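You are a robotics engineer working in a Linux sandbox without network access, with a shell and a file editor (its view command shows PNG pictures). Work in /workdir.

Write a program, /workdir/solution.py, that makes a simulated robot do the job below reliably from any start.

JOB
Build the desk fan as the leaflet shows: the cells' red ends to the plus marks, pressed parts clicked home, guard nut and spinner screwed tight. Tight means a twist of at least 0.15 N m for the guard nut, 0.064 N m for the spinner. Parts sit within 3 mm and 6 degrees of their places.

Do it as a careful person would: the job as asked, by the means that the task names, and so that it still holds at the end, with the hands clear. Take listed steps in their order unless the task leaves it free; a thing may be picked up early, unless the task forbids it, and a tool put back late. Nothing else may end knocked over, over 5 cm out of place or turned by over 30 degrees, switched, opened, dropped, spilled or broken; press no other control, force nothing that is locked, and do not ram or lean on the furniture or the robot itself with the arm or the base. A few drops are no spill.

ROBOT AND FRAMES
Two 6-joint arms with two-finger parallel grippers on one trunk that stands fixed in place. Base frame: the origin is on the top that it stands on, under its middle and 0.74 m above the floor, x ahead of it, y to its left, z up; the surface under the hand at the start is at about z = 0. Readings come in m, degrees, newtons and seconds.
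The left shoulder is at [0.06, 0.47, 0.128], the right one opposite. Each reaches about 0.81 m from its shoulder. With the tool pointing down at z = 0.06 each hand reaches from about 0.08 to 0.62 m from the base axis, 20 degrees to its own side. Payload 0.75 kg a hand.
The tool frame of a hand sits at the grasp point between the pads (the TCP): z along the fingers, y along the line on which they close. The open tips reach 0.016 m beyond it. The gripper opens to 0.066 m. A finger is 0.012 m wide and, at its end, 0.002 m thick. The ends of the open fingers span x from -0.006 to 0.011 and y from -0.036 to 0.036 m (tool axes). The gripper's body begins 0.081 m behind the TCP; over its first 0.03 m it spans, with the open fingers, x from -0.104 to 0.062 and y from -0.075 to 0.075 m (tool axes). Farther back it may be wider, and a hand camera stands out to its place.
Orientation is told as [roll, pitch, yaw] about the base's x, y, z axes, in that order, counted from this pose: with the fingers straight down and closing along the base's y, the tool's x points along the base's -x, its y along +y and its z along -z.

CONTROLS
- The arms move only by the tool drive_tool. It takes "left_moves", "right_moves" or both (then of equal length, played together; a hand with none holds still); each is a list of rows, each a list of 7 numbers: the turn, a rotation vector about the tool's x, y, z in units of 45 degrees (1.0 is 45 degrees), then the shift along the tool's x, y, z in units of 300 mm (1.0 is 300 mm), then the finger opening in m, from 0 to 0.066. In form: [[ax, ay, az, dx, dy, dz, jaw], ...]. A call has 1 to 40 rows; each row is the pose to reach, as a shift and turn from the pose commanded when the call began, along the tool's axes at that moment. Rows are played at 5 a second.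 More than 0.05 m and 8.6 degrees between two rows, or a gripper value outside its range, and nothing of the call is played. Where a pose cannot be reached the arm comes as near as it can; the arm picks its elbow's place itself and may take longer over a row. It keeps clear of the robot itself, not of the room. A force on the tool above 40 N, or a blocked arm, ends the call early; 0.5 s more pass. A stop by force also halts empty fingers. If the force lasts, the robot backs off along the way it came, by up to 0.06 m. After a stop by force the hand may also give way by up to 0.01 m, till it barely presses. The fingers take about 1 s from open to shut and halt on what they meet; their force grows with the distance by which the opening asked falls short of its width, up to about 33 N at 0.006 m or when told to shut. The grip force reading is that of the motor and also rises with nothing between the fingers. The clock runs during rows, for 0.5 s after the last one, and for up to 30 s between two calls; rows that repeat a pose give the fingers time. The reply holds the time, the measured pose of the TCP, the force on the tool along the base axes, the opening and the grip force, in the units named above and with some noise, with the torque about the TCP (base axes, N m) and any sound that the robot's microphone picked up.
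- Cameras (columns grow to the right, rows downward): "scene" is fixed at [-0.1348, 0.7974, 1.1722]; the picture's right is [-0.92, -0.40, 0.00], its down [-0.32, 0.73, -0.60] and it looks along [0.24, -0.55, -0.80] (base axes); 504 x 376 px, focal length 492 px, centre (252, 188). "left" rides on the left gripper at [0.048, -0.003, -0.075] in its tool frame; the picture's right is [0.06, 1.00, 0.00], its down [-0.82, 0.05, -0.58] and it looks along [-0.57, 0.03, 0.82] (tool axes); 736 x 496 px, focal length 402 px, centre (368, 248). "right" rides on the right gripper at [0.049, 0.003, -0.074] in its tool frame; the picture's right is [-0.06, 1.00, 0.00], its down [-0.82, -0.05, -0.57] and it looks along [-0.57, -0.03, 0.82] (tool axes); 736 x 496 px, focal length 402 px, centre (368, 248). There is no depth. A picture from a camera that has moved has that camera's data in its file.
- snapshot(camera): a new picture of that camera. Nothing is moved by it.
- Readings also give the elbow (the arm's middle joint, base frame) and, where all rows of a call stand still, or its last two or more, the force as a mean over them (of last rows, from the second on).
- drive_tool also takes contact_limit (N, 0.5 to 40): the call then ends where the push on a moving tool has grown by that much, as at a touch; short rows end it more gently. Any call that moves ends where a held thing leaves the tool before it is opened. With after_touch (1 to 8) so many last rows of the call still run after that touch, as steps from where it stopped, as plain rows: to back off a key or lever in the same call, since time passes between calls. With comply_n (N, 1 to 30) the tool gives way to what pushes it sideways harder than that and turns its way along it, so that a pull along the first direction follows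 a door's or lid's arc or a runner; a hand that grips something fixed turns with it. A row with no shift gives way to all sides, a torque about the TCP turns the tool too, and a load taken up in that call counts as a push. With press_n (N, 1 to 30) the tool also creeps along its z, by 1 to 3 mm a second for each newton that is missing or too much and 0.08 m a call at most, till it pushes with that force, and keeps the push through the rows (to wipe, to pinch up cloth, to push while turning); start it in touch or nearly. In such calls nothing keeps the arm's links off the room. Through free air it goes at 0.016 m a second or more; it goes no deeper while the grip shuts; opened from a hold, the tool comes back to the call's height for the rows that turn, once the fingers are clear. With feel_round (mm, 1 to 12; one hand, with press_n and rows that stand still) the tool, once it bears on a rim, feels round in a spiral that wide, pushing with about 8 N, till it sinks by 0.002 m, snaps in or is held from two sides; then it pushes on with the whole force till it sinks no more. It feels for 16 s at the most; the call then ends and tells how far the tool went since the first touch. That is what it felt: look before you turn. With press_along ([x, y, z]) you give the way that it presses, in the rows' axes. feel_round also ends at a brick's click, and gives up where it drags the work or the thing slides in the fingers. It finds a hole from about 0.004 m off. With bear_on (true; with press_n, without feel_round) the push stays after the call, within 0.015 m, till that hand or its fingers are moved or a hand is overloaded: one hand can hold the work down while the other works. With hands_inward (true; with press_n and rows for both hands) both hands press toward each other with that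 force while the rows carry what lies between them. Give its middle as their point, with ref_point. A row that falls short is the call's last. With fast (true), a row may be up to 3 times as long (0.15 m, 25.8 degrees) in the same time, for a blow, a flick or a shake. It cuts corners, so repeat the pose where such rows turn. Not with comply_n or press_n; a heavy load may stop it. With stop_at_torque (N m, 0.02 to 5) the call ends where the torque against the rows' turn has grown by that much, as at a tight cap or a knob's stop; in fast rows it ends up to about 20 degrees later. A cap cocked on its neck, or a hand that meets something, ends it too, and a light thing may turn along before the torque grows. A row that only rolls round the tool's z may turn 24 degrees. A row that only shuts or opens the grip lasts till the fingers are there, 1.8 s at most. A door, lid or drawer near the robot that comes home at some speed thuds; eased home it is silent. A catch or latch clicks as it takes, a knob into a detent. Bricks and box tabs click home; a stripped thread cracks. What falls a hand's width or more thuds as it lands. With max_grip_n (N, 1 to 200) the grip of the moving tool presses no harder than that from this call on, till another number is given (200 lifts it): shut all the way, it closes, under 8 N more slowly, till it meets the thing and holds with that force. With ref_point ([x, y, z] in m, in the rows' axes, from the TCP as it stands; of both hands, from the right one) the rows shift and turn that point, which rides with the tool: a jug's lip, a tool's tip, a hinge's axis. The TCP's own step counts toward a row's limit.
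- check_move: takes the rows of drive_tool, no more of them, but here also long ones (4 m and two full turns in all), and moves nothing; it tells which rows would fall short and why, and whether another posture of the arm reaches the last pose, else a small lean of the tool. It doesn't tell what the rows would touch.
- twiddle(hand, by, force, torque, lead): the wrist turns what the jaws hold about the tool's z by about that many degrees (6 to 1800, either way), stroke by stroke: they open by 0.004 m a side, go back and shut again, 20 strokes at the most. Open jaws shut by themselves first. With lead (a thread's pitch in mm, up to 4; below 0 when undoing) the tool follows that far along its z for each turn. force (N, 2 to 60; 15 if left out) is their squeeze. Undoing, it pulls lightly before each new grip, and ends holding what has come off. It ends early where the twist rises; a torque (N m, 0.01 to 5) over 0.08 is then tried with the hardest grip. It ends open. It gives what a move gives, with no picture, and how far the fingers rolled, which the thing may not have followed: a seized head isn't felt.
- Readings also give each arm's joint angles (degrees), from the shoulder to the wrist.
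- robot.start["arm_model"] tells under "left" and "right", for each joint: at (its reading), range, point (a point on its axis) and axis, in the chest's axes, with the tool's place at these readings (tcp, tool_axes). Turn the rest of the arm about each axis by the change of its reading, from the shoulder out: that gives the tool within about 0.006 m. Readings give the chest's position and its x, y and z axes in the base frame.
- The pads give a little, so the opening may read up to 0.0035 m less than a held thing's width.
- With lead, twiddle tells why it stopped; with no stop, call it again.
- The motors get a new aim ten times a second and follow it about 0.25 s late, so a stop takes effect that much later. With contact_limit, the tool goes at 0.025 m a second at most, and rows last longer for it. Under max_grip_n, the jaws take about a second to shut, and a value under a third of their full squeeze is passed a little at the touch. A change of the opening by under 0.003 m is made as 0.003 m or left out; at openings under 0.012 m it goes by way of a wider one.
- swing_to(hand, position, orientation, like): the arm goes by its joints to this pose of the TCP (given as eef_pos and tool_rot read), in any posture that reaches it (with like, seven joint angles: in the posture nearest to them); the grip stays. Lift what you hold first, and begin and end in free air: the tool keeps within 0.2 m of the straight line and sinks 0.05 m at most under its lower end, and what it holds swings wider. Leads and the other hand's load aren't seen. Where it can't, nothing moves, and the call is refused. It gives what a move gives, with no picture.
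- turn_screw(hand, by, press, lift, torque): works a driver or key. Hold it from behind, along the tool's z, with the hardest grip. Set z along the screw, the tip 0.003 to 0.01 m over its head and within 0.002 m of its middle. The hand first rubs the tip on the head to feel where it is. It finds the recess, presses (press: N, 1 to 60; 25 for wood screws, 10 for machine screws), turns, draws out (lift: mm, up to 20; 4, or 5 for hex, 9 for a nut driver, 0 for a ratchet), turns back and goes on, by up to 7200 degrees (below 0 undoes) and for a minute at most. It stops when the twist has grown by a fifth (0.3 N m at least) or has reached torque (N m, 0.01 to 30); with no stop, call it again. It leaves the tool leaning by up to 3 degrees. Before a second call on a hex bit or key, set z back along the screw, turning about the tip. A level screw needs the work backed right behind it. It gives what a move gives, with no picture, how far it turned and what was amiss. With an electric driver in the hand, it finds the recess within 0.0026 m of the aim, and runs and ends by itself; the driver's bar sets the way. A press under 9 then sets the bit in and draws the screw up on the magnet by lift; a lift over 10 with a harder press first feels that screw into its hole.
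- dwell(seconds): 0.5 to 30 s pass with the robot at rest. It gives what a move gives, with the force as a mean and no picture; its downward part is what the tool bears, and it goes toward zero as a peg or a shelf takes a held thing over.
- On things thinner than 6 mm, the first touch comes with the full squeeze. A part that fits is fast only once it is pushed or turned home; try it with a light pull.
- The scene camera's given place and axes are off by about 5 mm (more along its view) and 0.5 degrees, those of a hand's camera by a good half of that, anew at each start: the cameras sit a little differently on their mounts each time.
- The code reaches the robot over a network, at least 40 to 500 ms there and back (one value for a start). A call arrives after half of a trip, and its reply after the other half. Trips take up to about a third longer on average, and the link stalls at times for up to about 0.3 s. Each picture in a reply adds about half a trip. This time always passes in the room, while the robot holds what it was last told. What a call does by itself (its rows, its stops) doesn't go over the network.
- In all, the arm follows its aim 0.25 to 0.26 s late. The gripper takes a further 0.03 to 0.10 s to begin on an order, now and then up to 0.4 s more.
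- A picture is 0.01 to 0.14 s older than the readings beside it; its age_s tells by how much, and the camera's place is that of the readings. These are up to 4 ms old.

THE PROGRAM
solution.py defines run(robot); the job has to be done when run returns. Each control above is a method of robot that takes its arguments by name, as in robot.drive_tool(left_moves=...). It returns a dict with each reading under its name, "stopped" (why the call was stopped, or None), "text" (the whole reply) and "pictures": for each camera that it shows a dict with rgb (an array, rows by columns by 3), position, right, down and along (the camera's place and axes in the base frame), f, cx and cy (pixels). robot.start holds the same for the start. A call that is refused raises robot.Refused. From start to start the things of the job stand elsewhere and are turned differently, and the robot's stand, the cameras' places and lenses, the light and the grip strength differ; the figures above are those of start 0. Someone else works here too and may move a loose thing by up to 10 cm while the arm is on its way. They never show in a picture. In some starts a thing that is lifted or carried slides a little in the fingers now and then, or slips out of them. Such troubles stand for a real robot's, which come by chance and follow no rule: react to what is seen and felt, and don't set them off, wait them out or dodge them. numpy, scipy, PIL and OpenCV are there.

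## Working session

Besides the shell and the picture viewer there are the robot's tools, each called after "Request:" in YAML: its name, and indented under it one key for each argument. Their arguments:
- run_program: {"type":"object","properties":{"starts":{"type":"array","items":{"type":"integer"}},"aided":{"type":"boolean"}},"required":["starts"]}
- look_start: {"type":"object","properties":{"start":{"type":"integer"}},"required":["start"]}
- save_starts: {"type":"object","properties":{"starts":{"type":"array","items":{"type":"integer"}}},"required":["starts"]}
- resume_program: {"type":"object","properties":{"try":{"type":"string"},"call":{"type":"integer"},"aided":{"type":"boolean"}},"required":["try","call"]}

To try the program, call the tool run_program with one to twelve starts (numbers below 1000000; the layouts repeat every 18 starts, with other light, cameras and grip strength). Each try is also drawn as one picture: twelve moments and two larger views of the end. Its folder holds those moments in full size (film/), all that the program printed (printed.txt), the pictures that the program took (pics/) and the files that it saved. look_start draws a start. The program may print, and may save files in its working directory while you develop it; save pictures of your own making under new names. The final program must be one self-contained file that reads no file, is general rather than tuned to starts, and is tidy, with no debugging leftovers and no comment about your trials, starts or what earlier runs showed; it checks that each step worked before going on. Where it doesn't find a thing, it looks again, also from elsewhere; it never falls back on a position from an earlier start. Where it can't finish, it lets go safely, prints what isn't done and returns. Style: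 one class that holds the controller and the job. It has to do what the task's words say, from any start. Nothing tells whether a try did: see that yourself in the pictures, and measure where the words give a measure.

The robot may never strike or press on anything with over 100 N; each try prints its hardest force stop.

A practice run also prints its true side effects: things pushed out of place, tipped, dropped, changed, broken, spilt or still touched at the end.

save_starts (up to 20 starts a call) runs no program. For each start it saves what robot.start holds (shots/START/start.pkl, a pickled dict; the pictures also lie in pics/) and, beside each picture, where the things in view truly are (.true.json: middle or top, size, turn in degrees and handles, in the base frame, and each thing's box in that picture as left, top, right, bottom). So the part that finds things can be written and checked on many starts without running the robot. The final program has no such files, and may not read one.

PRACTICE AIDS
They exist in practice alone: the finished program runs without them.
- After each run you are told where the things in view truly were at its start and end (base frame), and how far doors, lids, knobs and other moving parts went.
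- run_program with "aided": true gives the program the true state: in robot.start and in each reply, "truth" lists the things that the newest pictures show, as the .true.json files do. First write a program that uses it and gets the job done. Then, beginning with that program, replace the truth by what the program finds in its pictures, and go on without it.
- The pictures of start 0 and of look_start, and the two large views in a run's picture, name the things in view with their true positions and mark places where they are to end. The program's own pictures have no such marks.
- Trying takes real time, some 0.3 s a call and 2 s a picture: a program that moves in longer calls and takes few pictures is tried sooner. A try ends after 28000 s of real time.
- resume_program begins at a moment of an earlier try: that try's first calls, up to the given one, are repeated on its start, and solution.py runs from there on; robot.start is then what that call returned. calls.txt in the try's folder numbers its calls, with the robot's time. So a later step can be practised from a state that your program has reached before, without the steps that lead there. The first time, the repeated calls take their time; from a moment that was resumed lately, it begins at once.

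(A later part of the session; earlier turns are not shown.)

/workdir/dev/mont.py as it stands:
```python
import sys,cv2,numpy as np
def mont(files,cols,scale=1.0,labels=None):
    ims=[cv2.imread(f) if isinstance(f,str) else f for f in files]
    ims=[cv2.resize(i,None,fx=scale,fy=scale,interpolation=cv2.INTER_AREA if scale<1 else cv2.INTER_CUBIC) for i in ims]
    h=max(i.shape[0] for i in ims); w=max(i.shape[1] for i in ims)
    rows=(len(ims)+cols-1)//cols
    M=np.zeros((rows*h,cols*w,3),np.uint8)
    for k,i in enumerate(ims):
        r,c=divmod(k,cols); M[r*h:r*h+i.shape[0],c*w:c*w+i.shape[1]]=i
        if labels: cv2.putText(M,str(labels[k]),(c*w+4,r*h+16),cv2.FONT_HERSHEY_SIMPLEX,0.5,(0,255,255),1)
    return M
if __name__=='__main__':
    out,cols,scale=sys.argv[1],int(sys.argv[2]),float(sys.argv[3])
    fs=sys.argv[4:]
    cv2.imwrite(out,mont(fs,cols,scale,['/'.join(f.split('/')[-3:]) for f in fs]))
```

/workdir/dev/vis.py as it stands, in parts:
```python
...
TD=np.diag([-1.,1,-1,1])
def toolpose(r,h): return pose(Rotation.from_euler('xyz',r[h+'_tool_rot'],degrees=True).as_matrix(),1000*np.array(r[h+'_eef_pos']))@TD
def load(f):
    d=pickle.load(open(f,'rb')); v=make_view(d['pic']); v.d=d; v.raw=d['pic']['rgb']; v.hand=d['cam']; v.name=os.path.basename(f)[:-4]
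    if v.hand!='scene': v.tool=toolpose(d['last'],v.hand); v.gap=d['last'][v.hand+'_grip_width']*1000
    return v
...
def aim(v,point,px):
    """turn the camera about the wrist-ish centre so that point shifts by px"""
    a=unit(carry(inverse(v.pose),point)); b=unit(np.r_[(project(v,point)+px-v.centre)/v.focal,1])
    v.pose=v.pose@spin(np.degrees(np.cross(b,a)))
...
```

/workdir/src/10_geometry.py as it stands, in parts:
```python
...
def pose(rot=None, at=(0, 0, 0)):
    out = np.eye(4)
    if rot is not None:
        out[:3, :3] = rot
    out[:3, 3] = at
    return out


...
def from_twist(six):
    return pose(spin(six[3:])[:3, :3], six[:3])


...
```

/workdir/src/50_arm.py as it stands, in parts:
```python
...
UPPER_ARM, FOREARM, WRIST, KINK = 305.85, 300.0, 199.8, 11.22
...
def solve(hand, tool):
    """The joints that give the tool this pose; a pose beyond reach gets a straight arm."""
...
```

```bash
cd /workdir; cat src/60_builder.py
```

```text
# ---------------------------------------------------------------- the robot and the job

ON_MAT = (40, 40, 0.3, 0.1, 0.1, 30)
POLE = np.array([disc(52, 900)])
PARENTS = {"pod": "yoke", "back guard": "pod", "nut": "pod", "propeller": "pod", "spinner": "pod",
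           "front guard": "back guard", "clip": "back guard", "cap": "front guard"}


def upright(t, z=0.0):
    return shift(*t[:2, 3], z) @ rot_z(yaw_of(t))


def raised(t, height):
    return shift(z=height) @ t


class FanBuilder:
    def __init__(self, robot):
        self.robot, self.reply = robot, robot.start
        self.arms = [self.new_arm(name) for name in SHOULDERS]
        self.parts, self.sightings, self.heard = [], [], []
        self.leaflet = None

    # ------------------------------------------------------------ readings and plain moves

    def new_arm(self, name):
        read = self.read_tool(name)
        return SimpleNamespace(name=name, mount=inverse(read) @ make_view(self.reply["pictures"][name]).pose,
                               offsets=np.zeros(12), doubt=np.diag(OFFSET_SIGMAS ** 2), aim=read, adrift=True,
                               lead=PLAY.copy(), heading=np.zeros(6), jaw=WIDEST, part=None, grip=None)

    def call(self, control, **arguments):
        self.reply = getattr(self.robot, control)(**arguments)
        self.heard += [str(value) for key, value in self.reply.items() if "sound" in key or "heard" in key]

    def read_tool(self, name):
        rot = Rotation.from_euler("xyz", self.reply[name + "_tool_rot"], degrees=True).as_matrix()
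        return pose(rot, 1000 * np.array(self.reply[name + "_eef_pos"])) @ DOWN

    def read_joints(self, arm):
        return solve(arm.name, self.read_tool(arm.name))

    def joints(self, arm):
        return self.read_joints(arm) + arm.offsets[:6]

    def tool(self, arm):
        """Where the tool truly is."""
        return forward(arm.name, self.joints(arm))

    def gap(self, arm):
        return 1000 * self.reply[arm.name + "_grip_width"]

    def play(self, arm, aims, **options):
        """Commands one tool pose a row. False tells that the arm was stopped or fell short."""
        steps, last = [], arm.aim
        for aim in aims:
            move = twist_of(inverse(last) @ aim)
            count = int(np.ceil(max(norm(move[:3]) / 49, norm(move[3:]) / 8.4, 0.5)))
            steps += [last @ from_twist(move * k / count) for k in range(1, count + 1)]
            last = aim
        for first in range(0, len(steps), 40):
            moves = [twist_of(inverse(arm.aim) @ step) for step in steps[first:first + 40]]
            rows = [np.r_[move[3:] / 45, move[:3] / 300, arm.jaw / 1000].tolist() for move in moves]
            self.call("drive_tool", **{arm.name + "_moves": rows}, **options)
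            arm.aim = steps[first + len(rows) - 1]
            if self.reply["stopped"] or any("as far as" in key for key in self.reply):
                arm.aim, arm.adrift = self.read_tool(arm.name), True
                return False
        return True

    def take_command(self, arm):
        """Makes the commanded pose known again after a call that changed it by itself."""
        read = self.read_tool(arm.name)
        self.call("swing_to", hand=arm.name, position=(read[:3, 3] / 1000).tolist(),
                  orientation=Rotation.from_matrix((read @ DOWN)[:3, :3]).as_euler("xyz", degrees=True).tolist())
        arm.aim, arm.adrift = read, False

    def follow(self, arm, path, rest=1, free=True):
        """Takes the joints along a path, leading each by the play that friction gives it."""
        here, aims = self.joints(arm), []
        for q in path:
            moving = np.abs(q - here) > STILL
            arm.heading, here = np.where(moving, np.sign(q - here), arm.heading), np.where(moving, q, here)
            aims.append(here - arm.offsets[:6] + np.where(arm.heading > 0, arm.lead[1], arm.lead[0]))
        done = self.play(arm, [forward(arm.name, aim) for aim in aims + aims[-1:] * rest])
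        if done and free and rest and not arm.adrift:
            side = (arm.heading > 0).astype(int), np.arange(6)
            learnt = arm.lead[side] + 0.7 * (aims[-1] - self.read_joints(arm) - arm.lead[side])
            arm.lead[side] = np.clip(learnt, PLAY[side] - 1.0, PLAY[side] + 1.0)
        return done

    def glide(self, arm, goal, speed=12, rest=1, free=True):
        """Takes the tool straight to a pose."""
        start = self.tool(arm)
        count = 1 + int(norm(goal[:3, 3] - start[:3, 3]) / 15 + norm(turn_of(inverse(start) @ goal)) / 10)
        return self.follow(arm, paced(arm.name, straight(arm.name, start, goal, count), speed), rest, free)

    def sink(self, arm, goal, within=0.35, most=5):
        """Comes down on a pose in ever shorter steps, each of which corrects the one before."""
        above = self.tool(arm)[2, 3] - goal[2, 3]
        if above > 10:
            self.glide(arm, raised(goal, 6))
        for step in range(most):
            height = self.tool(arm)[2, 3] - goal[2, 3]
            self.glide(arm, raised(goal, 2 if height > 4 else 0))
            miss = self.tool(arm)[:3, 3] - goal[:3, 3]
            if norm(miss[:2]) < within and abs(miss[2]) < 1.0:
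                return True
        return False

    def set_jaw(self, arm, width, **options):
        arm.jaw = float(np.clip(width, 0, WIDEST))
        self.play(arm, [arm.aim] * 2, **options)

    def push(self, arm, goal, force, rows=6):
        """Bears down toward a pose with a force that grows to so many N, without a side load."""
        q = solve(arm.name, goal)
        down = joint_twists(arm.name, q, shift(*carry(goal, (PAD_X, 0, TIP_Z))))[2] * -np.degrees(1) / 1000
        give = np.degrees(down * force / STIFFNESS)
        play = np.where(np.abs(down) > 0.05, np.where(down > 0, arm.lead[1], arm.lead[0]), arm.lead.mean(0))
        start, end = solve(arm.name, arm.aim), q - arm.offsets[:6] + play + give
        return self.play(arm, [forward(arm.name, start + (end - start) * min(k / rows, 1)) for k in range(1, rows + 3)])

    # ------------------------------------------------------------ keeping clear

    def standing(self, *without):
        """The things on the mat or in the fan, but for those named."""
        return [p for p in self.parts if p.state in ("loose", "fitted") and all(p is not other for other in without)]

    def clearance(self, arm, tool, gap, held=None, ignore=()):
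        """The least distance of the hand and of a held (part, pose in the hand) from the things round it."""
        balls = hand_balls(gap)
        if held:
            points = carry(held[1], rim_points(held[0].kind.blocks))
            balls = np.vstack([balls, np.c_[points, np.zeros(len(points))]])
        points = carry(tool, balls[:, :3])
        things = [(p.kind.blocks, p.pose) for p in self.standing(*ignore, held and held[0])]
        room = np.min([distances(*thing, points) for thing in things + [(POLE, np.eye(4))]], axis=0)
        if self.leaflet is not None:
            room = np.minimum(room, (np.c_[points, np.ones(len(points))] @ self.leaflet.T).max(1))
        return (room - balls[:, 3]).min()

    def lifted(self, arm, tool, level):
        """The pose raised to a level, and drawn toward the shoulder as far as it takes to reach there."""
        high = raised(tool, max(level - tool[2, 3], 0))
        inward = unit(np.r_[SHOULDERS[arm.name][:2] - tool[:2, 3], 0])
        for pull in range(0, 200, 10):
            if solve(arm.name, shift(*pull * inward) @ high)[2] > JOINT_RANGE[0, 2]:
                return shift(*pull * inward) @ high
        return tool

    def travel(self, arm, goal, rest=2):
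        """Goes up, over and down to a pose by the lowest way that is clear."""
        if arm.adrift:
            self.take_command(arm)
        start, held = self.tool(arm), arm.part and (arm.part, arm.grip)
        ways = []
        for level in (0, 70, 100, 130, 160, 190, 220, 250, 280):
            ends = [self.lifted(arm, end, level) for end in (start, goal)]
            over = np.linspace(*[solve(arm.name, end) for end in ends], 16)
            tools = [forward(arm.name, q) for q in over]
            room = min(min(self.clearance(arm, tool, WIDEST, held), tool[2, 3] - 30) for tool in tools)
            ways.append((min(room, 25) - level / 100, ends, over))
            if room >= 25:
                break
        _, ends, over = max(ways, key=lambda way: way[0])
        legs = [straight(arm.name, start, ends[0], 6), over, straight(arm.name, ends[1], goal, 6)]
        return self.follow(arm, [q for leg in legs if np.ptp(leg, axis=0).max() > 0.01 or leg is over
                                 for q in paced(arm.name, leg, 35)], rest)

    def park(self, arm):
        self.travel(arm, shift(*(SHOULDERS[arm.name] * (1, 0.93, 0) + (220, 0, 200))) @ DOWN, rest=0)

    # ------------------------------------------------------------ looking

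    def look(self, arm):
        view = make_view(self.robot.snapshot(camera=arm.name)["pictures"][arm.name])
        view.arm, view.joints, view.gap = arm, self.read_joints(arm), self.gap(arm)
        return self.orient(view)

    def orient(self, view):
        """Gives the view the camera's pose as the present calibration has it."""
        arm = view.arm
        view.tool, view.read = forward(arm.name, view.joints + arm.offsets[:6]), camera_of(arm, view.joints)
        slopes = np.c_[joint_twists(arm.name, view.joints + arm.offsets[:6], view.read), np.eye(6)]
        view.sigmas = np.sqrt(np.diag(slopes @ arm.doubt @ slopes.T) + (1.5 * SIGHT_SIGMAS) ** 2)
        view.pose = view.read.copy()
        view.mask = finger_mask(view, view.tool, view.gap)
        return view

    def scenery(self, *without):
        return [body(p.kind.shape, p.pose, free=False, grow=1.5) for p in self.standing(*without)]

    def sight(self, view, part, reach=12, keep=True):
        """Fits a part that stands on the mat to the view, from where it is believed to be."""
        item, others = body(part.kind.shape, part.pose), self.scenery(part)
        view.pose = view.read.copy()
        if reach > 12:
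            middle = carry(item.pose, (0, 0, part.kind.height / 2))
            pixels, _ = best_shift(view, item, others, reach)
            item.pose = shift(*cast(view, project(view, middle) + pixels, middle[2]) - middle) @ item.pose
        ties = [tie(None, item, upright(item.pose, part.pose[2, 3]), ON_MAT), tie(None, view, view.read, view.sigmas)]
        found = fit([(view, item)], ties, others, (12, 6, 3) if view.sigmas[3:].max() < 1 else (16, 12, 8, 5, 3))[0]
        found.pose, found.body = upright(view.read @ inverse(view.pose) @ item.pose, part.pose[2, 3]), item
        if keep and found.share > 0.6 and found.count > 40:
            self.sightings.append(sighting(view, item, others, part.spot))
        return found

    def sight_fingers(self, view):
        """Finds the camera's place in the hand from the fingers in the picture."""
        view.mask, view.pose = None, view.read.copy()
        item = body(fingers_shape(view.gap), view.tool, free=False)
        pixels, _ = best_shift(view, item, [], 36)
        view.pose = view.pose @ shift(*-pixels / 4)
        found = fit([(view, item)], [tie(None, view, view.read, OFFSET_SIGMAS[6:])], reaches=(16, 10, 6, 3))[0]
        if found.share > 0.7:
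            self.sightings.append(sighting(view, item, [], None))
        return found


    def sight_held(self, view, sigmas=(2, 0.4, 2, 2, 4, 2), reaches=(16, 10, 6, 3)):
        """Measures how the part lies in the hand."""
        arm = view.arm
        view.pose, view.free = view.read.copy(), False
        item = body(arm.part.kind.shape, view.tool @ arm.grip)
        about = inverse(arm.grip) @ shift(PAD_X, 0, TIP_Z - 2)
        found = fit([(view, item)], [tie(None, item, item.pose, sigmas, about)], reaches=reaches)[0]
        found.grip, found.body, view.free = inverse(view.tool) @ item.pose, item, True
        return found

    def sight_fan(self, view, reaches=(10, 6, 3)):
        """Fits the fan as far as it is built, and moves it to where the hand sees it."""
        arm, view.pose = view.arm, view.read.copy()
        built = [p for p in self.parts if p.state == "fitted"]
        bodies = {id(p): body(p.kind.shape, p.pose) for p in built}
        ties = [tie(None, view, view.read, view.sigmas)]
        for p in built:
            if p.parent is None:
                ties.append(tie(None, bodies[id(p)], upright(p.pose), (3, 3, 0.3, 0.1, 0.1, 3)))
            else:
                ties.append(tie(bodies[id(p.parent)], bodies[id(p)], inverse(p.parent.pose) @ p.pose, p.sigmas))
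        held = [body(arm.part.kind.shape, view.tool @ arm.grip, free=False, grow=1.0)] if arm.part else []
        found = fit([(view, item) for item in bodies.values()], ties, held, reaches, most=350)
        for p, own in zip(built, found):
            own.pose, own.body, own.part = view.read @ inverse(view.pose) @ bodies[id(p)].pose, bodies[id(p)], p
        return found

    # ------------------------------------------------------------ handling

    def grasp_pose(self, hold, lean):
        """The tool's pose in the part's frame, with the fingers leaning about the line on which they close."""
        return raised(hold.tips, 5 * abs(np.sin(np.radians(lean)))) @ rot_y(lean) @ shift(-PAD_X, 0, -TIP_Z)

    def opening_for(self, arm, part, hold, tool):
        """The jaw opening that leaves most room round the fingers, and that room."""
        rooms = [(min(min(self.clearance(arm, raised(tool, up), gap, ignore=[part]) for up in (0, 15)), (gap - hold.width) / 2), gap)
                 for gap in np.minimum(hold.width + np.array([20, 12, 7]), WIDEST)]
        return max(rooms)[::-1]

    def choose(self, part, goals, leans=(0,)):
        """The best hand and grip to take the part to one of the goal poses, or None."""
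        plans = []
        for arm in self.arms:
            for hold in part.kind.grips:
                for lean in leans:
                    grasp = self.grasp_pose(hold, lean)
                    tool = part.pose @ grasp
                    reach = min(slack(arm.name, tool), slack(arm.name, raised(tool, 35)))
                    if reach < 0:
                        continue
                    turns = ALL_ROUND if part.kind.period == 0 else np.arange(0, 360, part.kind.period)
                    ease = max(min(slack(arm.name, raised(goal @ rot_z(turn) @ grasp, up)) for up in (0, part.kind.entry + 25))
                               for goal in goals for turn in turns[::3 if len(turns) > 6 else 1])
                    gap, room = self.opening_for(arm, part, hold, tool)
                    if ease > 0 and room > 1.5:
                        score = (min(room, 8) + min(reach, 20) / 5 + min(ease, 20) / 5 - abs(lean) / 3
                                 - abs(solve(arm.name, tool)[5]) / 100)
                        plans.append(SimpleNamespace(score=score, arm=arm, hold=hold, grasp=grasp, gap=gap))
        return max(plans, key=lambda plan: plan.score, default=None)

    def pick(self, part, plan):
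        arm = plan.arm
        over = max(part.kind.height + 8 - carry(plan.grasp, (PAD_X, 0, TIP_Z))[2], 15) if part.name != "yoke" else 15
        over = min(over, 25)
        arm.jaw = WIDEST
        self.travel(arm, self.lifted(arm, part.pose @ plan.grasp, (part.pose @ plan.grasp)[2, 3] + 60))
        found = self.sight(self.look(arm), part, 40)
        self.report("pick far", part, found)
        part.pose = self.same_way(part, found.pose)
        arm.jaw = plan.gap
        self.glide(arm, raised(part.pose @ plan.grasp, over), speed=20, rest=2)
        found = self.sight(self.look(arm), part)
        self.report("pick near", part, found)
        part.pose = self.same_way(part, found.pose)
        self.sink(arm, part.pose @ plan.grasp, within=0.5)
        before = self.tool(arm)
        self.set_jaw(arm, 0)
        self.play(arm, [arm.aim] * 2)
        self.say("gap", self.gap(arm), self.reply[arm.name + "_finger_force"], "miss", twist_of(inverse(part.pose @ plan.grasp) @ before), "moved", twist_of(inverse(before) @ self.tool(arm)))
        arm.part, arm.grip, part.state = part, inverse(before) @ part.pose, "held"
        arm.grip[1, 3] = inverse(plan.grasp)[1, 3]
        self.glide(arm, raised(self.tool(arm), 35), rest=2)
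        found = self.sight_held(self.look(arm))
        self.say("held", found.share, found.count, twist_of(inverse(shift(PAD_X, 0, 15)) @ found.grip @ inverse(arm.grip) @ shift(PAD_X, 0, 15)), "gap", self.gap(arm), self.reply[arm.name + "_ft_force"])
        return found

    def same_way(self, part, seen):
        """A round part keeps the turn that it was given, since none can be seen."""
        return seen if part.kind.period else shift(*seen[:3, 3]) @ rot_z(yaw_of(part.pose))

    def best_turn(self, arm, goal):
        """Of the turns in which the held part fits its goal, the one that suits the arm best."""
        part = arm.part
        turns = ALL_ROUND if part.kind.period == 0 else np.arange(0, 360, part.kind.period)

        def score(turn):
            tool = goal @ rot_z(turn) @ inverse(arm.grip)
            reach = min(slack(arm.name, raised(tool, up)) for up in (0, part.kind.entry + 25))
            room = self.clearance(arm, raised(tool, 8), self.gap(arm) + 8)
            return min(reach, 12) + 10 * min(reach, 0) + min(room, 6) - abs(solve(arm.name, tool)[5]) / 60
        return rot_z(max(turns, key=score))

    def let_go(self, arm, by=14):
        self.set_jaw(arm, self.gap(arm) + by)
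        arm.part = None

    def set_down(self, arm, goal):
        part = arm.part
        goal = goal @ self.best_turn(arm, goal)
        tool = goal @ inverse(arm.grip)
        self.travel(arm, raised(tool, 25))
        self.sink(arm, raised(tool, 2), within=1.0)
        self.glide(arm, raised(tool, -1.5), free=False)
        part.pose, part.state, part.spot = upright(self.tool(arm) @ arm.grip), "loose", SimpleNamespace(pose=goal)
        self.let_go(arm)
        self.glide(arm, raised(self.tool(arm), 45), speed=20, rest=2)
```

```bash
cd /workdir; cat dev/build.sh dev/devkit.py dev/aided.py dev/e1.py dev/show.py
```

```text
#!/bin/bash
# usage: build.sh [dev files...]
cd /workdir
if [ -n "$1" ]; then (cat src/[1-6]*.py dev/devkit.py; for f in "$@"; do cat dev/$f; done) > solution.py; else cat src/[1-7]*.py > solution.py; fi
python -m py_compile solution.py && wc -l solution.py
# ---- dev only
import pickle, time, sys, os
np.set_printoptions(suppress=True, linewidth=200, precision=2)
TRUE = {'weighted foot':'foot','long cell':'cell','battery lid':'lid','speed knob':'knob','yoke':'yoke','motor pod':'pod','back guard':'back guard','guard nut':'nut','three-blade propeller':'propeller','spinner':'spinner','front guard':'front guard','rim clip':'clip','centre cap':'cap'}
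OUT = open('dev.txt', 'a')
class Spy:
    def __init__(s, robot): s._r = robot; s.start = robot.start; s.Refused = robot.Refused; s.n = 0; s.shot = None; s.log = []
    def __getattr__(s, name):
        def f(**kw):
            s.n += 1
            r = getattr(s._r, name)(**kw)
            if name == 'snapshot': s.shot = r
            else:
                s.log.append((s.n, name, kw, {k: v for k, v in r.items() if k not in ('pictures', 'truth')}))
                extra = {k: v for k, v in r.items() if v and not (k.startswith(('left_', 'right_', 'chest')) or 'joints allow' in k or k in ('text', 'clock', 'pictures', 'truth'))}
                if extra: print('   #%d %s %s' % (s.n, name, str(extra)[:500]), file=OUT, flush=True)
            return r
        return f
class Dev(FanBuilder):
    def __init__(s, robot):
        s.shots = 0; s.tag = ''; s.t0 = time.time()
        super().__init__(Spy(robot))
    def look(s, arm):
        v = super().look(arm); s.shots += 1; v.name = '%03d_%s_%s' % (s.shots, arm.name[0], s.tag); v.truth = s.robot.shot.get('truth')
        p = s.robot.shot['pictures'][arm.name]; v.raw = p['rgb']
        pickle.dump(dict(pic=p, arm={k: x for k, x in vars(arm).items() if k != 'part'}, held=arm.part and arm.part.name, joints=v.joints, gap=v.gap, truth=v.truth, n=s.robot.n,
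                         parts=[(q.name, q.state, q.pose) for q in s.parts], tools={a.name: s.tool(a) for a in s.arms}), open(v.name + '.pkl', 'wb'))
        return v
    def say(s, *a): print('[%d t%.0f r%.0f]' % (s.robot.n, s.reply['clock'], time.time() - s.t0), *[round(float(x), 2) if isinstance(x, float) else x for x in a], file=OUT, flush=True)
    def checkpoint(s, name):
        st = {k: v for k, v in vars(s).items() if k not in ('robot', 'reply', 't0')}
        pickle.dump(st, open('cp_%s.pkl' % name, 'wb')); s.say('checkpoint', name)
    def restore(s, path):
        vars(s).update(pickle.load(open(path, 'rb')))
        for p in s.parts: p.kind = KIT[p.name]
    def finish(s): pickle.dump(s.robot.log, open('log.pkl', 'wb'))
    def report(s, what, part, f): s.say(what, part.name, 'share %.2f outline %.2f n %d' % (f.share, f.outline, f.count), twist_of(inverse(part.pose) @ f.pose)[[0, 1, 5]])
def tp(t): return shift(t['centre'][0]*1000, t['centre'][1]*1000, 4 if t['name']=='long cell' and t['centre'][2]>.011 else 0) @ rot_z(t['yaw'])
class E(Dev):
    def learn(s, truth):
        for t in truth or []:
            if t['name'] in TRUE and not any(p.name == TRUE[t['name']] and norm((p.true - tp(t))[:2, 3]) < 12 for p in s.parts):
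                s.parts.append(SimpleNamespace(name=TRUE[t['name']], kind=KIT[TRUE[t['name']]], pose=tp(t), true=tp(t), state='loose', parent=None, spot=SimpleNamespace(pose=tp(t))))
    def vantage(s, arm, target, dist, yaw, lean, pitch=0):
        az = bearing(np.array(target) - SHOULDERS[arm.name])
        R = rot_z(az) @ rot_y(-pitch) @ rot_z(yaw) @ DOWN @ rot_y(lean)
        cam = R @ arm.mount
        ray = cam[:3, :3] @ unit([0, -0.2, 1])
        return shift(*(np.array(target) - ray * dist - cam[:3, 3])) @ R
    def survey(s):
        s.learn(s.reply.get('truth')); views = []
        s.leaflet = np.array([[-.81, 0, .59, .81 * 440], [0, 1, 0, -290], [0, -1, 0, -200], [0, 0, 1, -270]])
        for arm in s.arms: s.park(arm)
        foot = [p for p in s.parts if p.name == 'foot'][0]
        for arm, sg in zip(s.arms, (1, -1)):
            s.tag = 'survey'; mine = []
            for x, y, d, yaw, lean, pitch in ((470, 400, 380, 0, 10, 0), (260, 330, 330, 60, 0, 0), (150, 170, 350, 0, 10, 0), (240, 60, 330, -70, 15, 0), (400, 120, 330, -140, 20, 15), (400, 100, 350, -20, 0, 0)):
                goal = s.vantage(arm, (x, sg * y, 0), d, sg * yaw, lean, pitch)
                if slack(arm.name, goal) < 0 or s.clearance(arm, goal, 66) < 20: s.say('skip', x, y, slack(arm.name, goal), s.clearance(arm, goal, 66)); continue
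                s.travel(arm, goal); v = s.look(arm); s.learn(v.truth); mine.append(v)
            c = foot.pose[:3, 3]
            for yaw, lean, pitch, d in ((0, 0, 10, 200), (90, 10, 20, 180), (150, 0, 30, 170), (-90, 10, 20, 180)):
                for extra in (0, 10, 20, 30):
                    goal = s.vantage(arm, c, d, sg * yaw, lean, pitch + extra)
                    if slack(arm.name, goal) > 0 and s.clearance(arm, goal, 66) > 25:
                        s.tag = 'foot'; s.travel(arm, goal); mine.append(s.look(arm)); break
            s.park(arm); views += mine
            [s.sight_fingers(s.orient(v)) for v in mine[:2]]
        fing = list(s.sightings)
        calibrate(s.arms, s.sightings)
        for rnd in range(2):
            s.sightings = list(fing)
            for v in views:
                s.orient(v)
                for p in s.parts:
                    if p.name == 'foot' or (rnd and p.name in ('back guard', 'front guard')):
                        px = project(v, p.pose[:3, 3])
                        if 30 < px[0] < 706 and 20 < px[1] < 400: s.sight(v, p, 70 if rnd == 0 else 14)
            calibrate(s.arms, s.sightings)
            for p in s.parts:
                if any(x.spot is p.spot for x in s.sightings): p.pose = upright(p.spot.pose)
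        for a in s.arms: s.say(a.name, a.offsets, max(x.misfit for x in s.sightings))
        for p in s.parts:
            if any(x.spot is p.spot for x in s.sightings): s.say(p.name, twist_of(inverse(p.true) @ p.spot.pose))
    def part(s, name, state='loose'): return [p for p in s.parts if p.name == name and p.state == state][0]
    def other(s, arm): return s.arms[arm is s.arms[0]]
    def observe(s, arm, target, tag, dist=215, pitch=42):
        o = s.other(arm); goal = s.vantage(o, target, dist, 0, 0, pitch); o.jaw = 66
        if norm((goal - s.tool(o))[:3, 3]) > 25: s.travel(o, goal)
        t = s.tag; s.tag = t + '_' + tag; v = s.look(o); s.tag = t
    def status(s, arm, goal, what):
        d = s.tool(arm) @ arm.grip; A = rot_z(-s.joints(arm)[0])[:3, :3]
        s.say(what, 'off', A @ (d[:3, 3] - goal[:3, 3]), A @ turn_of(d @ inverse(goal)), 'F', np.round(A @ s.reply[arm.name + '_ft_force'], 1), 'gap', s.gap(arm))
    def refit(s, arm, goal_of):
        v = s.look(arm); h = s.sight_held(v, (1, .25, 1, .7, 1.5, 1), (8, 5, 3))
        s.say('  held %.2f %d' % (h.share, h.count), twist_of(inverse(arm.grip) @ h.grip))
        if h.share > .5: arm.grip = h.grip if arm.part.kind.period else h.grip @ rot_z(-yaw_of(inverse(arm.grip) @ h.grip))
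        old = goal_of(); F = s.sight_fan(v)
        for f in F: f.part.pose = f.pose
        s.say('  fan', ' '.join('%s %.2f/%d' % (f.part.name, f.share, f.count) for f in F), twist_of(inverse(old) @ goal_of()))
    def line_up(s, name, k=0, watch=True):
        part = s.part(name); foot = s.part('foot', 'fitted'); s.tag = name.replace(' ', '')
        parent = s.part(PARENTS.get(name, 'foot'), 'fitted'); seat = part.kind.seats[k]
        plan = s.choose(part, [foot.pose @ seat]); arm = plan.arm
        s.say('---', name, arm.name, plan.gap); s.park(s.other(arm))
        s.pick(part, plan)
        seat = seat @ s.best_turn(arm, foot.pose @ seat)
        part.parent, part.seat, part.sigmas = parent, seat, (.3, .3, .5, .3, .3, .5)
        goal_of = lambda: upright(parent.pose @ inverse(parent.seat) @ seat, seat[2, 3])
        tool = lambda up: raised(goal_of(), up) @ inverse(arm.grip)
        e = part.kind.entry
        s.travel(arm, tool(e + 22)); s.refit(arm, goal_of)
        if watch: s.observe(arm, carry(goal_of(), (0, 0, e + 5)), 'high')
        s.sink(arm, tool(e + 7)); s.refit(arm, goal_of)
        s.sink(arm, tool(e + 2)); s.status(arm, goal_of(), 'lined up')
        return arm, part, goal_of(), tool
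    def done(s, arm, part, goal, by=14, watch=True):
        s.push(arm, s.tool(arm), 0, 3)
        part.pose, part.state = goal, 'fitted'
        s.let_go(arm, by); s.glide(arm, raised(s.tool(arm), 45), speed=20, rest=2)
        F = s.sight_fan(s.look(arm))
        for f in F: f.part.pose = f.pose
        s.say('  after', ' '.join('%s %.2f/%d' % (f.part.name, f.share, f.count) for f in F), 'rel', twist_of(inverse(part.seat) @ inverse(s.part('foot', 'fitted').pose) @ part.pose))
        if watch: s.observe(arm, goal[:3, 3], 'done')
        s.checkpoint(s.tag + str(len([p for p in s.parts if p.name == part.name and p.state == 'fitted'])))
    def press_in(s, name, k=0, by=14, forces=(5, 10, 15, 20, 25, 29), watch=True):
        arm, part, goal, tool = s.line_up(name, k, watch)
        for up in np.arange(part.kind.entry - 2, -1, -3):
            s.glide(arm, tool(up), free=False); s.status(arm, goal, 'in %.0f' % up)
            if s.tool(arm)[2, 3] > tool(up)[2, 3] + 4: break
        for force in forces:
            n = len(s.robot.log); at = tool(s.tool(arm)[2, 3] - tool(0)[2, 3])
            s.push(arm, at, force, 3); s.status(arm, goal, 'push %d' % force)
            if 'click' in s.reply['text']: break
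        if watch: s.observe(arm, goal[:3, 3], 'pressed')
        s.done(arm, part, goal, by, watch)
def run(robot):
    s = E(robot)
    try:
        s.survey(); s.checkpoint('survey')
        foot = s.part('foot'); s.tag = 'foot'
        site = shift(215, 45) @ rot_z(180)
        plan = s.choose(foot, [site], (0, 15, -15))
        s.pick(foot, plan); s.set_down(plan.arm, site)
        f = s.sight(s.look(plan.arm), foot, 30); s.report('set', foot, f)
        foot.pose, foot.state, foot.seat = f.pose, 'fitted', np.eye(4); s.checkpoint('foot')
        s.press_in('cell', 0, by=5); s.press_in('cell', 1, by=5)
        s.press_in('lid'); s.press_in('knob')
    finally: s.finish()
import sys,pickle,glob,cv2,numpy as np
sys.path.insert(0,'/workdir/dev'); from mont import mont
# show.py run cols scale x0,y0,x1,y1 n1 n2 ...   (suffix r = turn upside down)
run,cols,scale=sys.argv[1],int(sys.argv[2]),float(sys.argv[3]); x0,y0,x1,y1=map(int,sys.argv[4].split(','))
ims=[];names=[]
for n in sys.argv[5:]:
    f=glob.glob(f'/workdir/runs/{run}*/{int(n.rstrip("r")):03d}_*.pkl')[0]; im=pickle.load(open(f,'rb'))['pic']['rgb'][y0:y1,x0:x1,::-1]
    if n.endswith('r'): im=im[::-1,::-1]
    ims.append((255*(im/255.)**0.85).astype(np.uint8)); names.append(f.split('/')[-1][:-4])
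cv2.imwrite('/workdir/dev/m1.png',mont(ims,cols,scale,names))
```

```bash
cd /workdir; cat dev/t10.py; sed -n 1,200p runs/008_start2/dev.txt | cut -c1-190 | tail -45
```

```text
from vis import *
def replay(run):
    L=pickle.load(open(glob.glob(f'../runs/{run}*/log.pkl')[0],'rb')); aim={}; out=[]
    for n,name,kw,r in L:
        if name=='swing_to': aim[kw['hand']]=pose(Rotation.from_euler('xyz',kw['orientation'],degrees=True).as_matrix(),1000*np.array(kw['position']))@TD; continue
        for h in('left','right'):
            if h+'_moves' in kw and h in aim:
                row=np.array(kw[h+'_moves'][-1]); aim[h]=aim[h]@from_twist(np.r_[row[3:6]*300,row[:3]*45])
                out.append((n,h,len(kw[h+'_moves']),solve(h,aim[h]),solve(h,toolpose(r,h)),toolpose(r,h),r))
    return out
if __name__=='__main__':
  prev=None
  for n,h,rows,qc,qm,T,r in replay(sys.argv[1]):
    if any(int(a)<=n<=int(b) for a,b in (x.split('-') for x in sys.argv[2:])) and prev: 
        A=rot_z(-qm[0])[:3,:3]; a=np.array(r[h+'_joint angles'])[[0,1,3,4,5,6]]*([-1,1,1,1,1,-1] if h=='left' else 1)
        print(n,rows,'dcmd',(qc-prev[0])[:5],'dq',(qm-prev[1])[:5],'e',(qc-qm)[:5],'dx',np.round(A@(T-prev[2])[:3,3],1),'jr-ik',(a-qm)[[1,2,4]])
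    prev=qc,qm,T
[148 t247 r158]   after foot 0.95/350 cell 0.71/163 cell 0.77/226 rel [-0.26 -0.62 -1.08  0.14 -0.08  0.05]
[149 t247 r159] checkpoint cell2
[149 t247 r159] --- lid left 66.0
[152 t254 r162] pick far lid share 1.00 outline 1.00 n 208 [-0.33  0.67 -0.79]
[154 t257 r164] pick near lid share 1.00 outline 1.00 n 214 [0.51 0.36 0.01]
[162 t266 r168] gap 58.1 32.9 miss [-1.04 -0.26  0.78  0.13 -0.13  0.19] moved [-0.07  0.8   0.1  -0.3  -0.02  0.  ]
[164 t268 r170] held 1.0 176 [-0.18  0.03  2.25  0.1  -0.18  0.06] gap 58.1 [1.1, -1.2, -9.6]
[166 t271 r174]   held 0.97 176 [ 0.24  0.03 -2.26 -0.07 -0.1  -0.03]
[166 t271 r174]   fan foot 0.79/219 cell 0.00/0 cell 0.00/0 [ 0.12  0.    0.    0.    0.   -0.03]
[174 t280 r183]   held 0.99 177 [ 0.16  0.11 -0.35 -0.14 -0.52 -0.19]
[174 t280 r183]   fan foot 0.86/170 cell 0.00/0 cell 0.00/0 [ 0.15 -0.25  0.    0.    0.   -0.15]
[176 t282 r184] lined up off [0.05 0.21 9.44] [ 0.18  0.01 -0.11] F [-10.2   0.1   2. ] gap 58.1
[177 t283 r185] in 5 off [-0.15  0.06  4.65] [ 0.08  0.27 -0.13] F [ 2.3 -0.4  5.7] gap 58.1
[178 t284 r186] in 2 off [-0.1   0.19  1.66] [ 0.07  0.5  -0.14] F [-0.3 -0.3  6.5] gap 58.1
   #179 drive_tool {'heard': 'snap'}
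[179 t286 r188] push 5 off [-0.54  0.18 -0.03] [ 0.07  0.27 -0.14] F [ 9.8 -0.4 14.4] gap 58.1
[180 t288 r189] push 10 off [-0.54  0.18 -0.13] [ 0.07  0.27 -0.14] F [ 8.6  0.2 20.6] gap 58.1
[181 t289 r191] push 15 off [-0.5   0.15 -0.13] [ 0.02  0.18 -0.14] F [ 9.6 -0.1 23.1] gap 58.1
[182 t291 r193] push 20 off [-0.47  0.19 -0.13] [ 0.11  0.14 -0.15] F [ 5.6 -0.8 26.2] gap 58.1
[183 t292 r195] push 25 off [-0.22  0.24 -0.63] [ 0.2   0.1  -0.15] F [13.2  0.4 33.3] gap 58.1
[184 t294 r196] push 29 off [-0.25  0.39 -1.92] [ 0.2  -0.13 -0.05] F [ 5.9 -1.4 29.9] gap 58.1
[189 t299 r201]   after foot 0.97/350 cell 0.00/0 cell 0.00/0 lid 0.88/209 rel [ 0.2   0.01 -0.61  0.02  0.   -0.21]
[190 t299 r202] checkpoint lid1
[190 t299 r202] --- knob left 42.0
[193 t308 r207] pick far knob share 0.52 outline 0.71 n 161 [ 0.16  0.19 -9.77]
[195 t310 r209] pick near knob share 0.55 outline 0.72 n 181 [  0.27  -0.06 -11.55]
[203 t318 r214] gap 20.6 32.8 miss [ 0.26 -0.14 -0.36  0.05  0.01 -0.1 ] moved [ 0.76  1.02 -0.01 -0.3   0.08  0.  ]
[205 t320 r217] held 0.49 113 [-0.9  -0.02  1.64 -0.07  1.87  0.  ] gap 20.6 [0.2, 0.3, -8.3]
[207 t325 r221]   held 0.69 112 [-0.7   0.45 -1.32 -0.22  0.05  0.01]
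[207 t325 r221]   fan foot 0.96/338 cell 0.00/0 cell 0.00/0 lid 0.80/5 [-0.23  0.17  0.    0.    0.    0.09]
[214 t334 r228]   held 0.73 113 [-0.18  0.09 -0.46 -0.4  -0.25  0.01]
[214 t334 r228]   fan foot 0.95/317 cell 0.00/0 cell 0.00/0 lid 1.00/7 [ 0.18  0.21  0.    0.    0.   -0.05]
[216 t336 r230] lined up off [-0.06 -0.04 11.06] [ 0.03  0.01 -0.11] F [18.2 -0.  -2.2] gap 20.6
[217 t337 r231] in 8 off [-1.03  0.88  9.04] [-0.26  0.14 -0.11] F [ 2.1 -0.7  4.8] gap 20.6
[218 t338 r232] in 5 off [0.14 0.68 7.66] [-0.08 -0.08 -0.12] F [1.9 0.3 7.1] gap 20.6
[219 t339 r233] in 2 off [0.11 0.15 3.66] [-0.09 -0.08 -0.24] F [4.6 0.4 5.6] gap 20.6
[220 t340 r234] push 5 off [0.16 0.18 2.67] [-0.   -0.19 -0.24] F [ 5.5 -0.7 11.9] gap 20.6
[221 t342 r235] push 10 off [0.15 0.13 2.56] [-0.1  -0.18 -0.04] F [ 2.5 -0.6 14. ] gap 20.6
   #222 drive_tool {'heard': 'snap'}
[222 t344 r237] push 15 off [0.39 0.27 1.47] [-0.1  -0.18 -0.15] F [11.9  0.1 19.5] gap 20.6
[223 t345 r238] push 20 off [0.09 0.34 0.57] [-0.1  -0.18 -0.05] F [15.   0.3 25.7] gap 20.6
[224 t347 r239] push 25 off [-0.36  0.17 -0.92] [-0.01 -0.19 -0.06] F [15.2  0.5 26.5] gap 21.0
[225 t348 r241] push 29 off [-1.21  0.45 -3.32] [0.01 0.01 0.04] F [11.1 -0.4 28.6] gap 21.0
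[230 t353 r246]   after foot 0.98/350 cell 0.00/0 cell 0.00/0 lid 0.92/13 knob 0.77/181 rel [-0.24  0.17 -0.59 -0.01 -0.12  0.  ]
[231 t353 r247] checkpoint knob1
```

View /workdir/runs/008_start2/film.png

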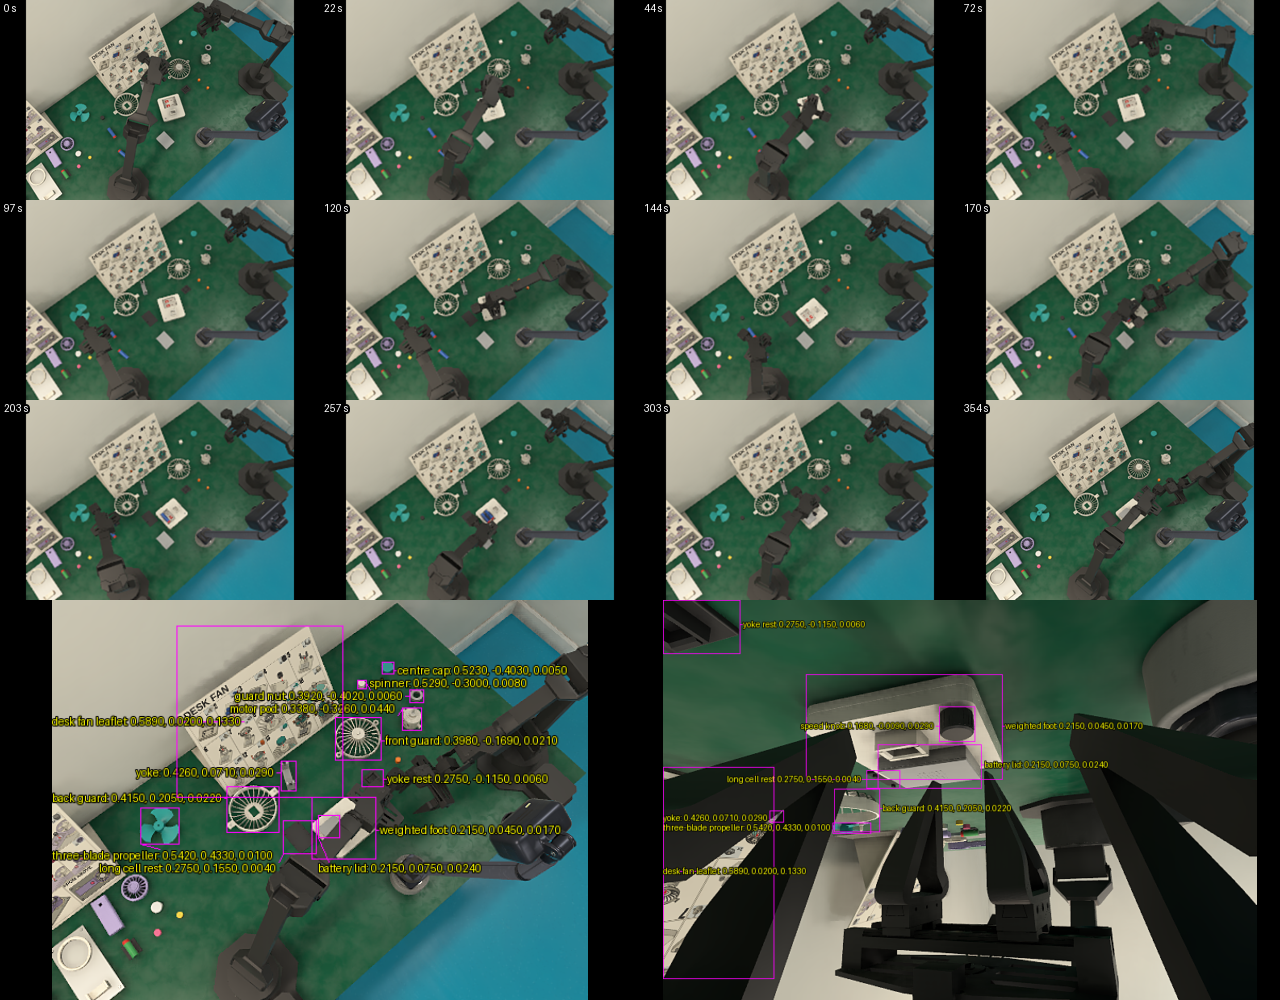

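```bash
cd /workdir/dev; cat > t12.py <<'E'
from vis import *
import sys
def rows_of(run):
    L=pickle.load(open(glob.glob(f'../runs/{run}*/log.pkl')[0],'rb')); aim={}; out=[]; prevq={}
    for n,name,kw,r in L:
        if name=='swing_to': aim[kw['hand']]=pose(Rotation.from_euler('xyz',kw['orientation'],degrees=True).as_matrix(),1000*np.array(kw['position']))@TD; continue
        for h in('left','right'):
            if h+'_moves' in kw and h in aim:
                R=np.array(kw[h+'_moves']); qs=[solve(h,aim[h])]+[solve(h,aim[h]@from_twist(np.r_[row[3:6]*300,row[:3]*45])) for row in R]
                row=R[-1]; aim[h]=aim[h]@from_twist(np.r_[row[3:6]*300,row[:3]*45])
                qm=solve(h,toolpose(r,h)); qs=np.array(qs)
                # last monotone run of each joint
                run_=np.zeros(6)
                for j in range(6):
                    d=np.diff(qs[:,j]); d=d[np.abs(d)>1e-4]
                    if len(d):
                        k=len(d)-1
                        while k>0 and d[k-1]*d[-1]>0: k-=1
                        run_[j]=d[k:].sum()
                rest=sum(np.abs(R[-1]-x).max()<1e-9 for x in R)-1
                out.append(dict(n=n,h=h,qc=qs[-1],qm=qm,dq=qm-prevq.get(h,qm),run=run_,rest=rest,gap=r[h+'_grip_width'],z=toolpose(r,h)[2,3],ff=r[h+'_finger_force'])); prevq[h]=qm
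    return out
if __name__=='__main__':
  D=[d for d in rows_of(sys.argv[1]) if d['ff']<5 and d['rest']>=1]
  for j,nm in enumerate('waist shoulder elbow froll wpitch wroll'.split()):
    half=[.2,1.05,.4,.3,.26,.3][j]
    S=[d for d in D if abs(d['run'][j])>2*half+.3]
    q=np.radians([d['qm'] for d in S]); e=np.array([(d['qc']-d['qm'])[j] for d in S]); sg=np.sign([d['run'][j] for d in S])
    a1=q[:,1]+np.radians(KINK); a2=q[:,1]+q[:,2]; a3=a2+q[:,4]
    A=np.c_[sg,np.ones(len(S)),np.sin(a1),np.sin(a2),np.sin(a3)] if j in(1,2,4) else np.c_[sg,np.ones(len(S))]
    for h in('left','right'):
        m=np.array([d['h']==h for d in S]); x=np.linalg.lstsq(A[m],e[m],rcond=None)[0]
        print(nm,h,m.sum(),x.round(2),'rms',(A[m]@x-e[m]).std().round(3))
E
python t12.py 008; python t10.py 008 154-162 166-176
```

```text
waist left 13 [ 0.15 -0.  ] rms 0.098
waist right 15 [ 0.12 -0.03] rms 0.151
shoulder left 21 [ 1.04 -0.38 -1.36 -0.29  0.06] rms 0.148
shoulder right 15 [ 1.09 -1.75 -1.23  1.12  0.15] rms 0.183
elbow left 22 [ 0.38  0.36  0.24 -0.85 -0.19] rms 0.149
elbow right 19 [ 0.39  0.37  0.44 -0.92  0.12] rms 0.272
froll left 9 [0.15 0.02] rms 0.069
froll right 12 [0.09 0.12] rms 0.731
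wpitch left 28 [ 0.29 -0.32 -0.28  0.41  0.17] rms 0.139
wpitch right 18 [ 0.14 -1.71 -0.33  1.8  -0.09] rms 0.238
wroll left 14 [ 0.12 -0.05] rms 0.179
wroll right 15 [ 0.29 -0.03] rms 0.694
155 2 dcmd [ 0.1   1.38  0.88 -0.1  -2.31] dq [ 0.04  1.28  0.93 -0.07 -2.31] e [ 0.07  0.22 -0.04 -0.07 -0.31] dx [ -0.2   0.1 -10.7] jr-ik [-0.03 -0.01 -0.01]
156 2 dcmd [ 0.04  0.61  0.25 -0.05 -0.83] dq [-0.01  0.6   0.35  0.01 -0.85] e [ 0.12  0.24 -0.13 -0.13 -0.3 ] dx [-0.4 -0.  -4.6] jr-ik [-0.03  0.05 -0.07]
157 2 dcmd [ 0.05  0.3   0.03 -0.05 -0.4 ] dq [ 0.1   0.47 -0.03  0.05 -0.24] e [ 0.08  0.07 -0.07 -0.23 -0.46] dx [ 0.3  0.7 -2.4] jr-ik [-0.01  0.08 -0.02]
158 2 dcmd [-0.32 -2.51  0.05 -0.09 -0.11] dq [-0.03 -0.47  0.01 -0.42 -0.08] e [-0.22 -1.97 -0.03  0.1  -0.49] dx [ 1.  -1.3  2.5] jr-ik [-0.03  0.07 -0.04]
159 2 dcmd [ 0.    2.4   0.03  0.43 -0.06] dq [-0.02  0.23  0.06  0.32 -0.55] e [-0.2   0.2  -0.05  0.22  0.  ] dx [ 1.1  0.8 -1.5] jr-ik [ 0.03  0.01 -0.09]
160 2 dcmd [0.3  0.06 0.   0.01 0.66] dq [0.14 0.17 0.07 0.12 0.15] e [-0.03  0.08 -0.12  0.11  0.51] dx [-1.3  1.  -1.2] jr-ik [0.06 0.05 0.05]
161 2 dcmd [0. 0. 0. 0. 0.] dq [-0.01  0.05 -0.04  0.09  0.28] e [-0.02  0.03 -0.07  0.02  0.23] dx [-0.8  0.2 -0.1] jr-ik [ 0.01  0.09 -0.03]
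162 2 dcmd [0. 0. 0. 0. 0.] dq [0. 0. 0. 0. 0.] e [-0.02  0.03 -0.07  0.02  0.23] dx [0. 0. 0.] jr-ik [ 0.01  0.09 -0.03]
167 18 dcmd [143.33 -13.38  26.93  -2.28 -57.12] dq [142.98 -13.58  26.98  -3.13 -57.03] e [ 0.13  0.04 -0.09  0.89 -0.32] dx [-112.2   17.9   22.4] jr-ik [0.02 0.02 0.07]
169 2 dcmd [-143.49   14.14  -26.1     2.24   55.42] dq [-142.97   14.23  -26.05    3.02   55.27] e [-0.39 -0.04 -0.14  0.11 -0.17] dx [-78.8  81.7 -31.6] jr-ik [-0.01 -0.03  0.09]
170 2 dcmd [-0.13  0.2   0.1   0.15 -0.31] dq [-0.18  0.29  0.03  0.25 -0.31] e [-0.34 -0.13 -0.07  0.01 -0.17] dx [ 0.5 -0.5 -2.3] jr-ik [0.   0.04 0.01]
171 2 dcmd [ 0.   -1.83  0.03 -0.09 -0.  ] dq [-0.16  0.03  0.04  0.04  0.02] e [-0.18 -2.   -0.07 -0.13 -0.19] dx [-0.3 -1.1 -0.4] jr-ik [-0.03  0.1  -0.11]
172 2 dcmd [ 0.17 -0.08 -0.   -0.15  0.01] dq [ 0.01 -0.08  0.11 -0.05 -0.12] e [-0.02 -1.99 -0.18 -0.24 -0.07] dx [-0.1 -0.1  0.1] jr-ik [ 0.05 -0.01  0.  ]
173 2 dcmd [ 0.1  -0.02 -0.62 -0.12  0.64] dq [-0.03  0.02 -0.16 -0.25  0.35] e [ 0.12 -2.04 -0.64 -0.1   0.21] dx [-0.3 -1.1  0.6] jr-ik [0.03 0.05 0.05]
175 2 dcmd [ 0.34  2.38 -0.18 -0.43 -0.52] dq [ 0.51  0.31  0.04 -0.75 -0.35] e [-0.05  0.03 -0.86  0.22  0.05] dx [ 0.7  1.4 -2.4] jr-ik [ 0.02 -0.09  0.  ]
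176 2 dcmd [-0.29  0.27  0.01  0.19 -0.22] dq [-0.18  0.29 -0.1   0.55 -0.08] e [-0.16  0.01 -0.74 -0.14 -0.09] dx [ 0.5  0.3 -1.7] jr-ik [ 0.04  0.02 -0.01]
```

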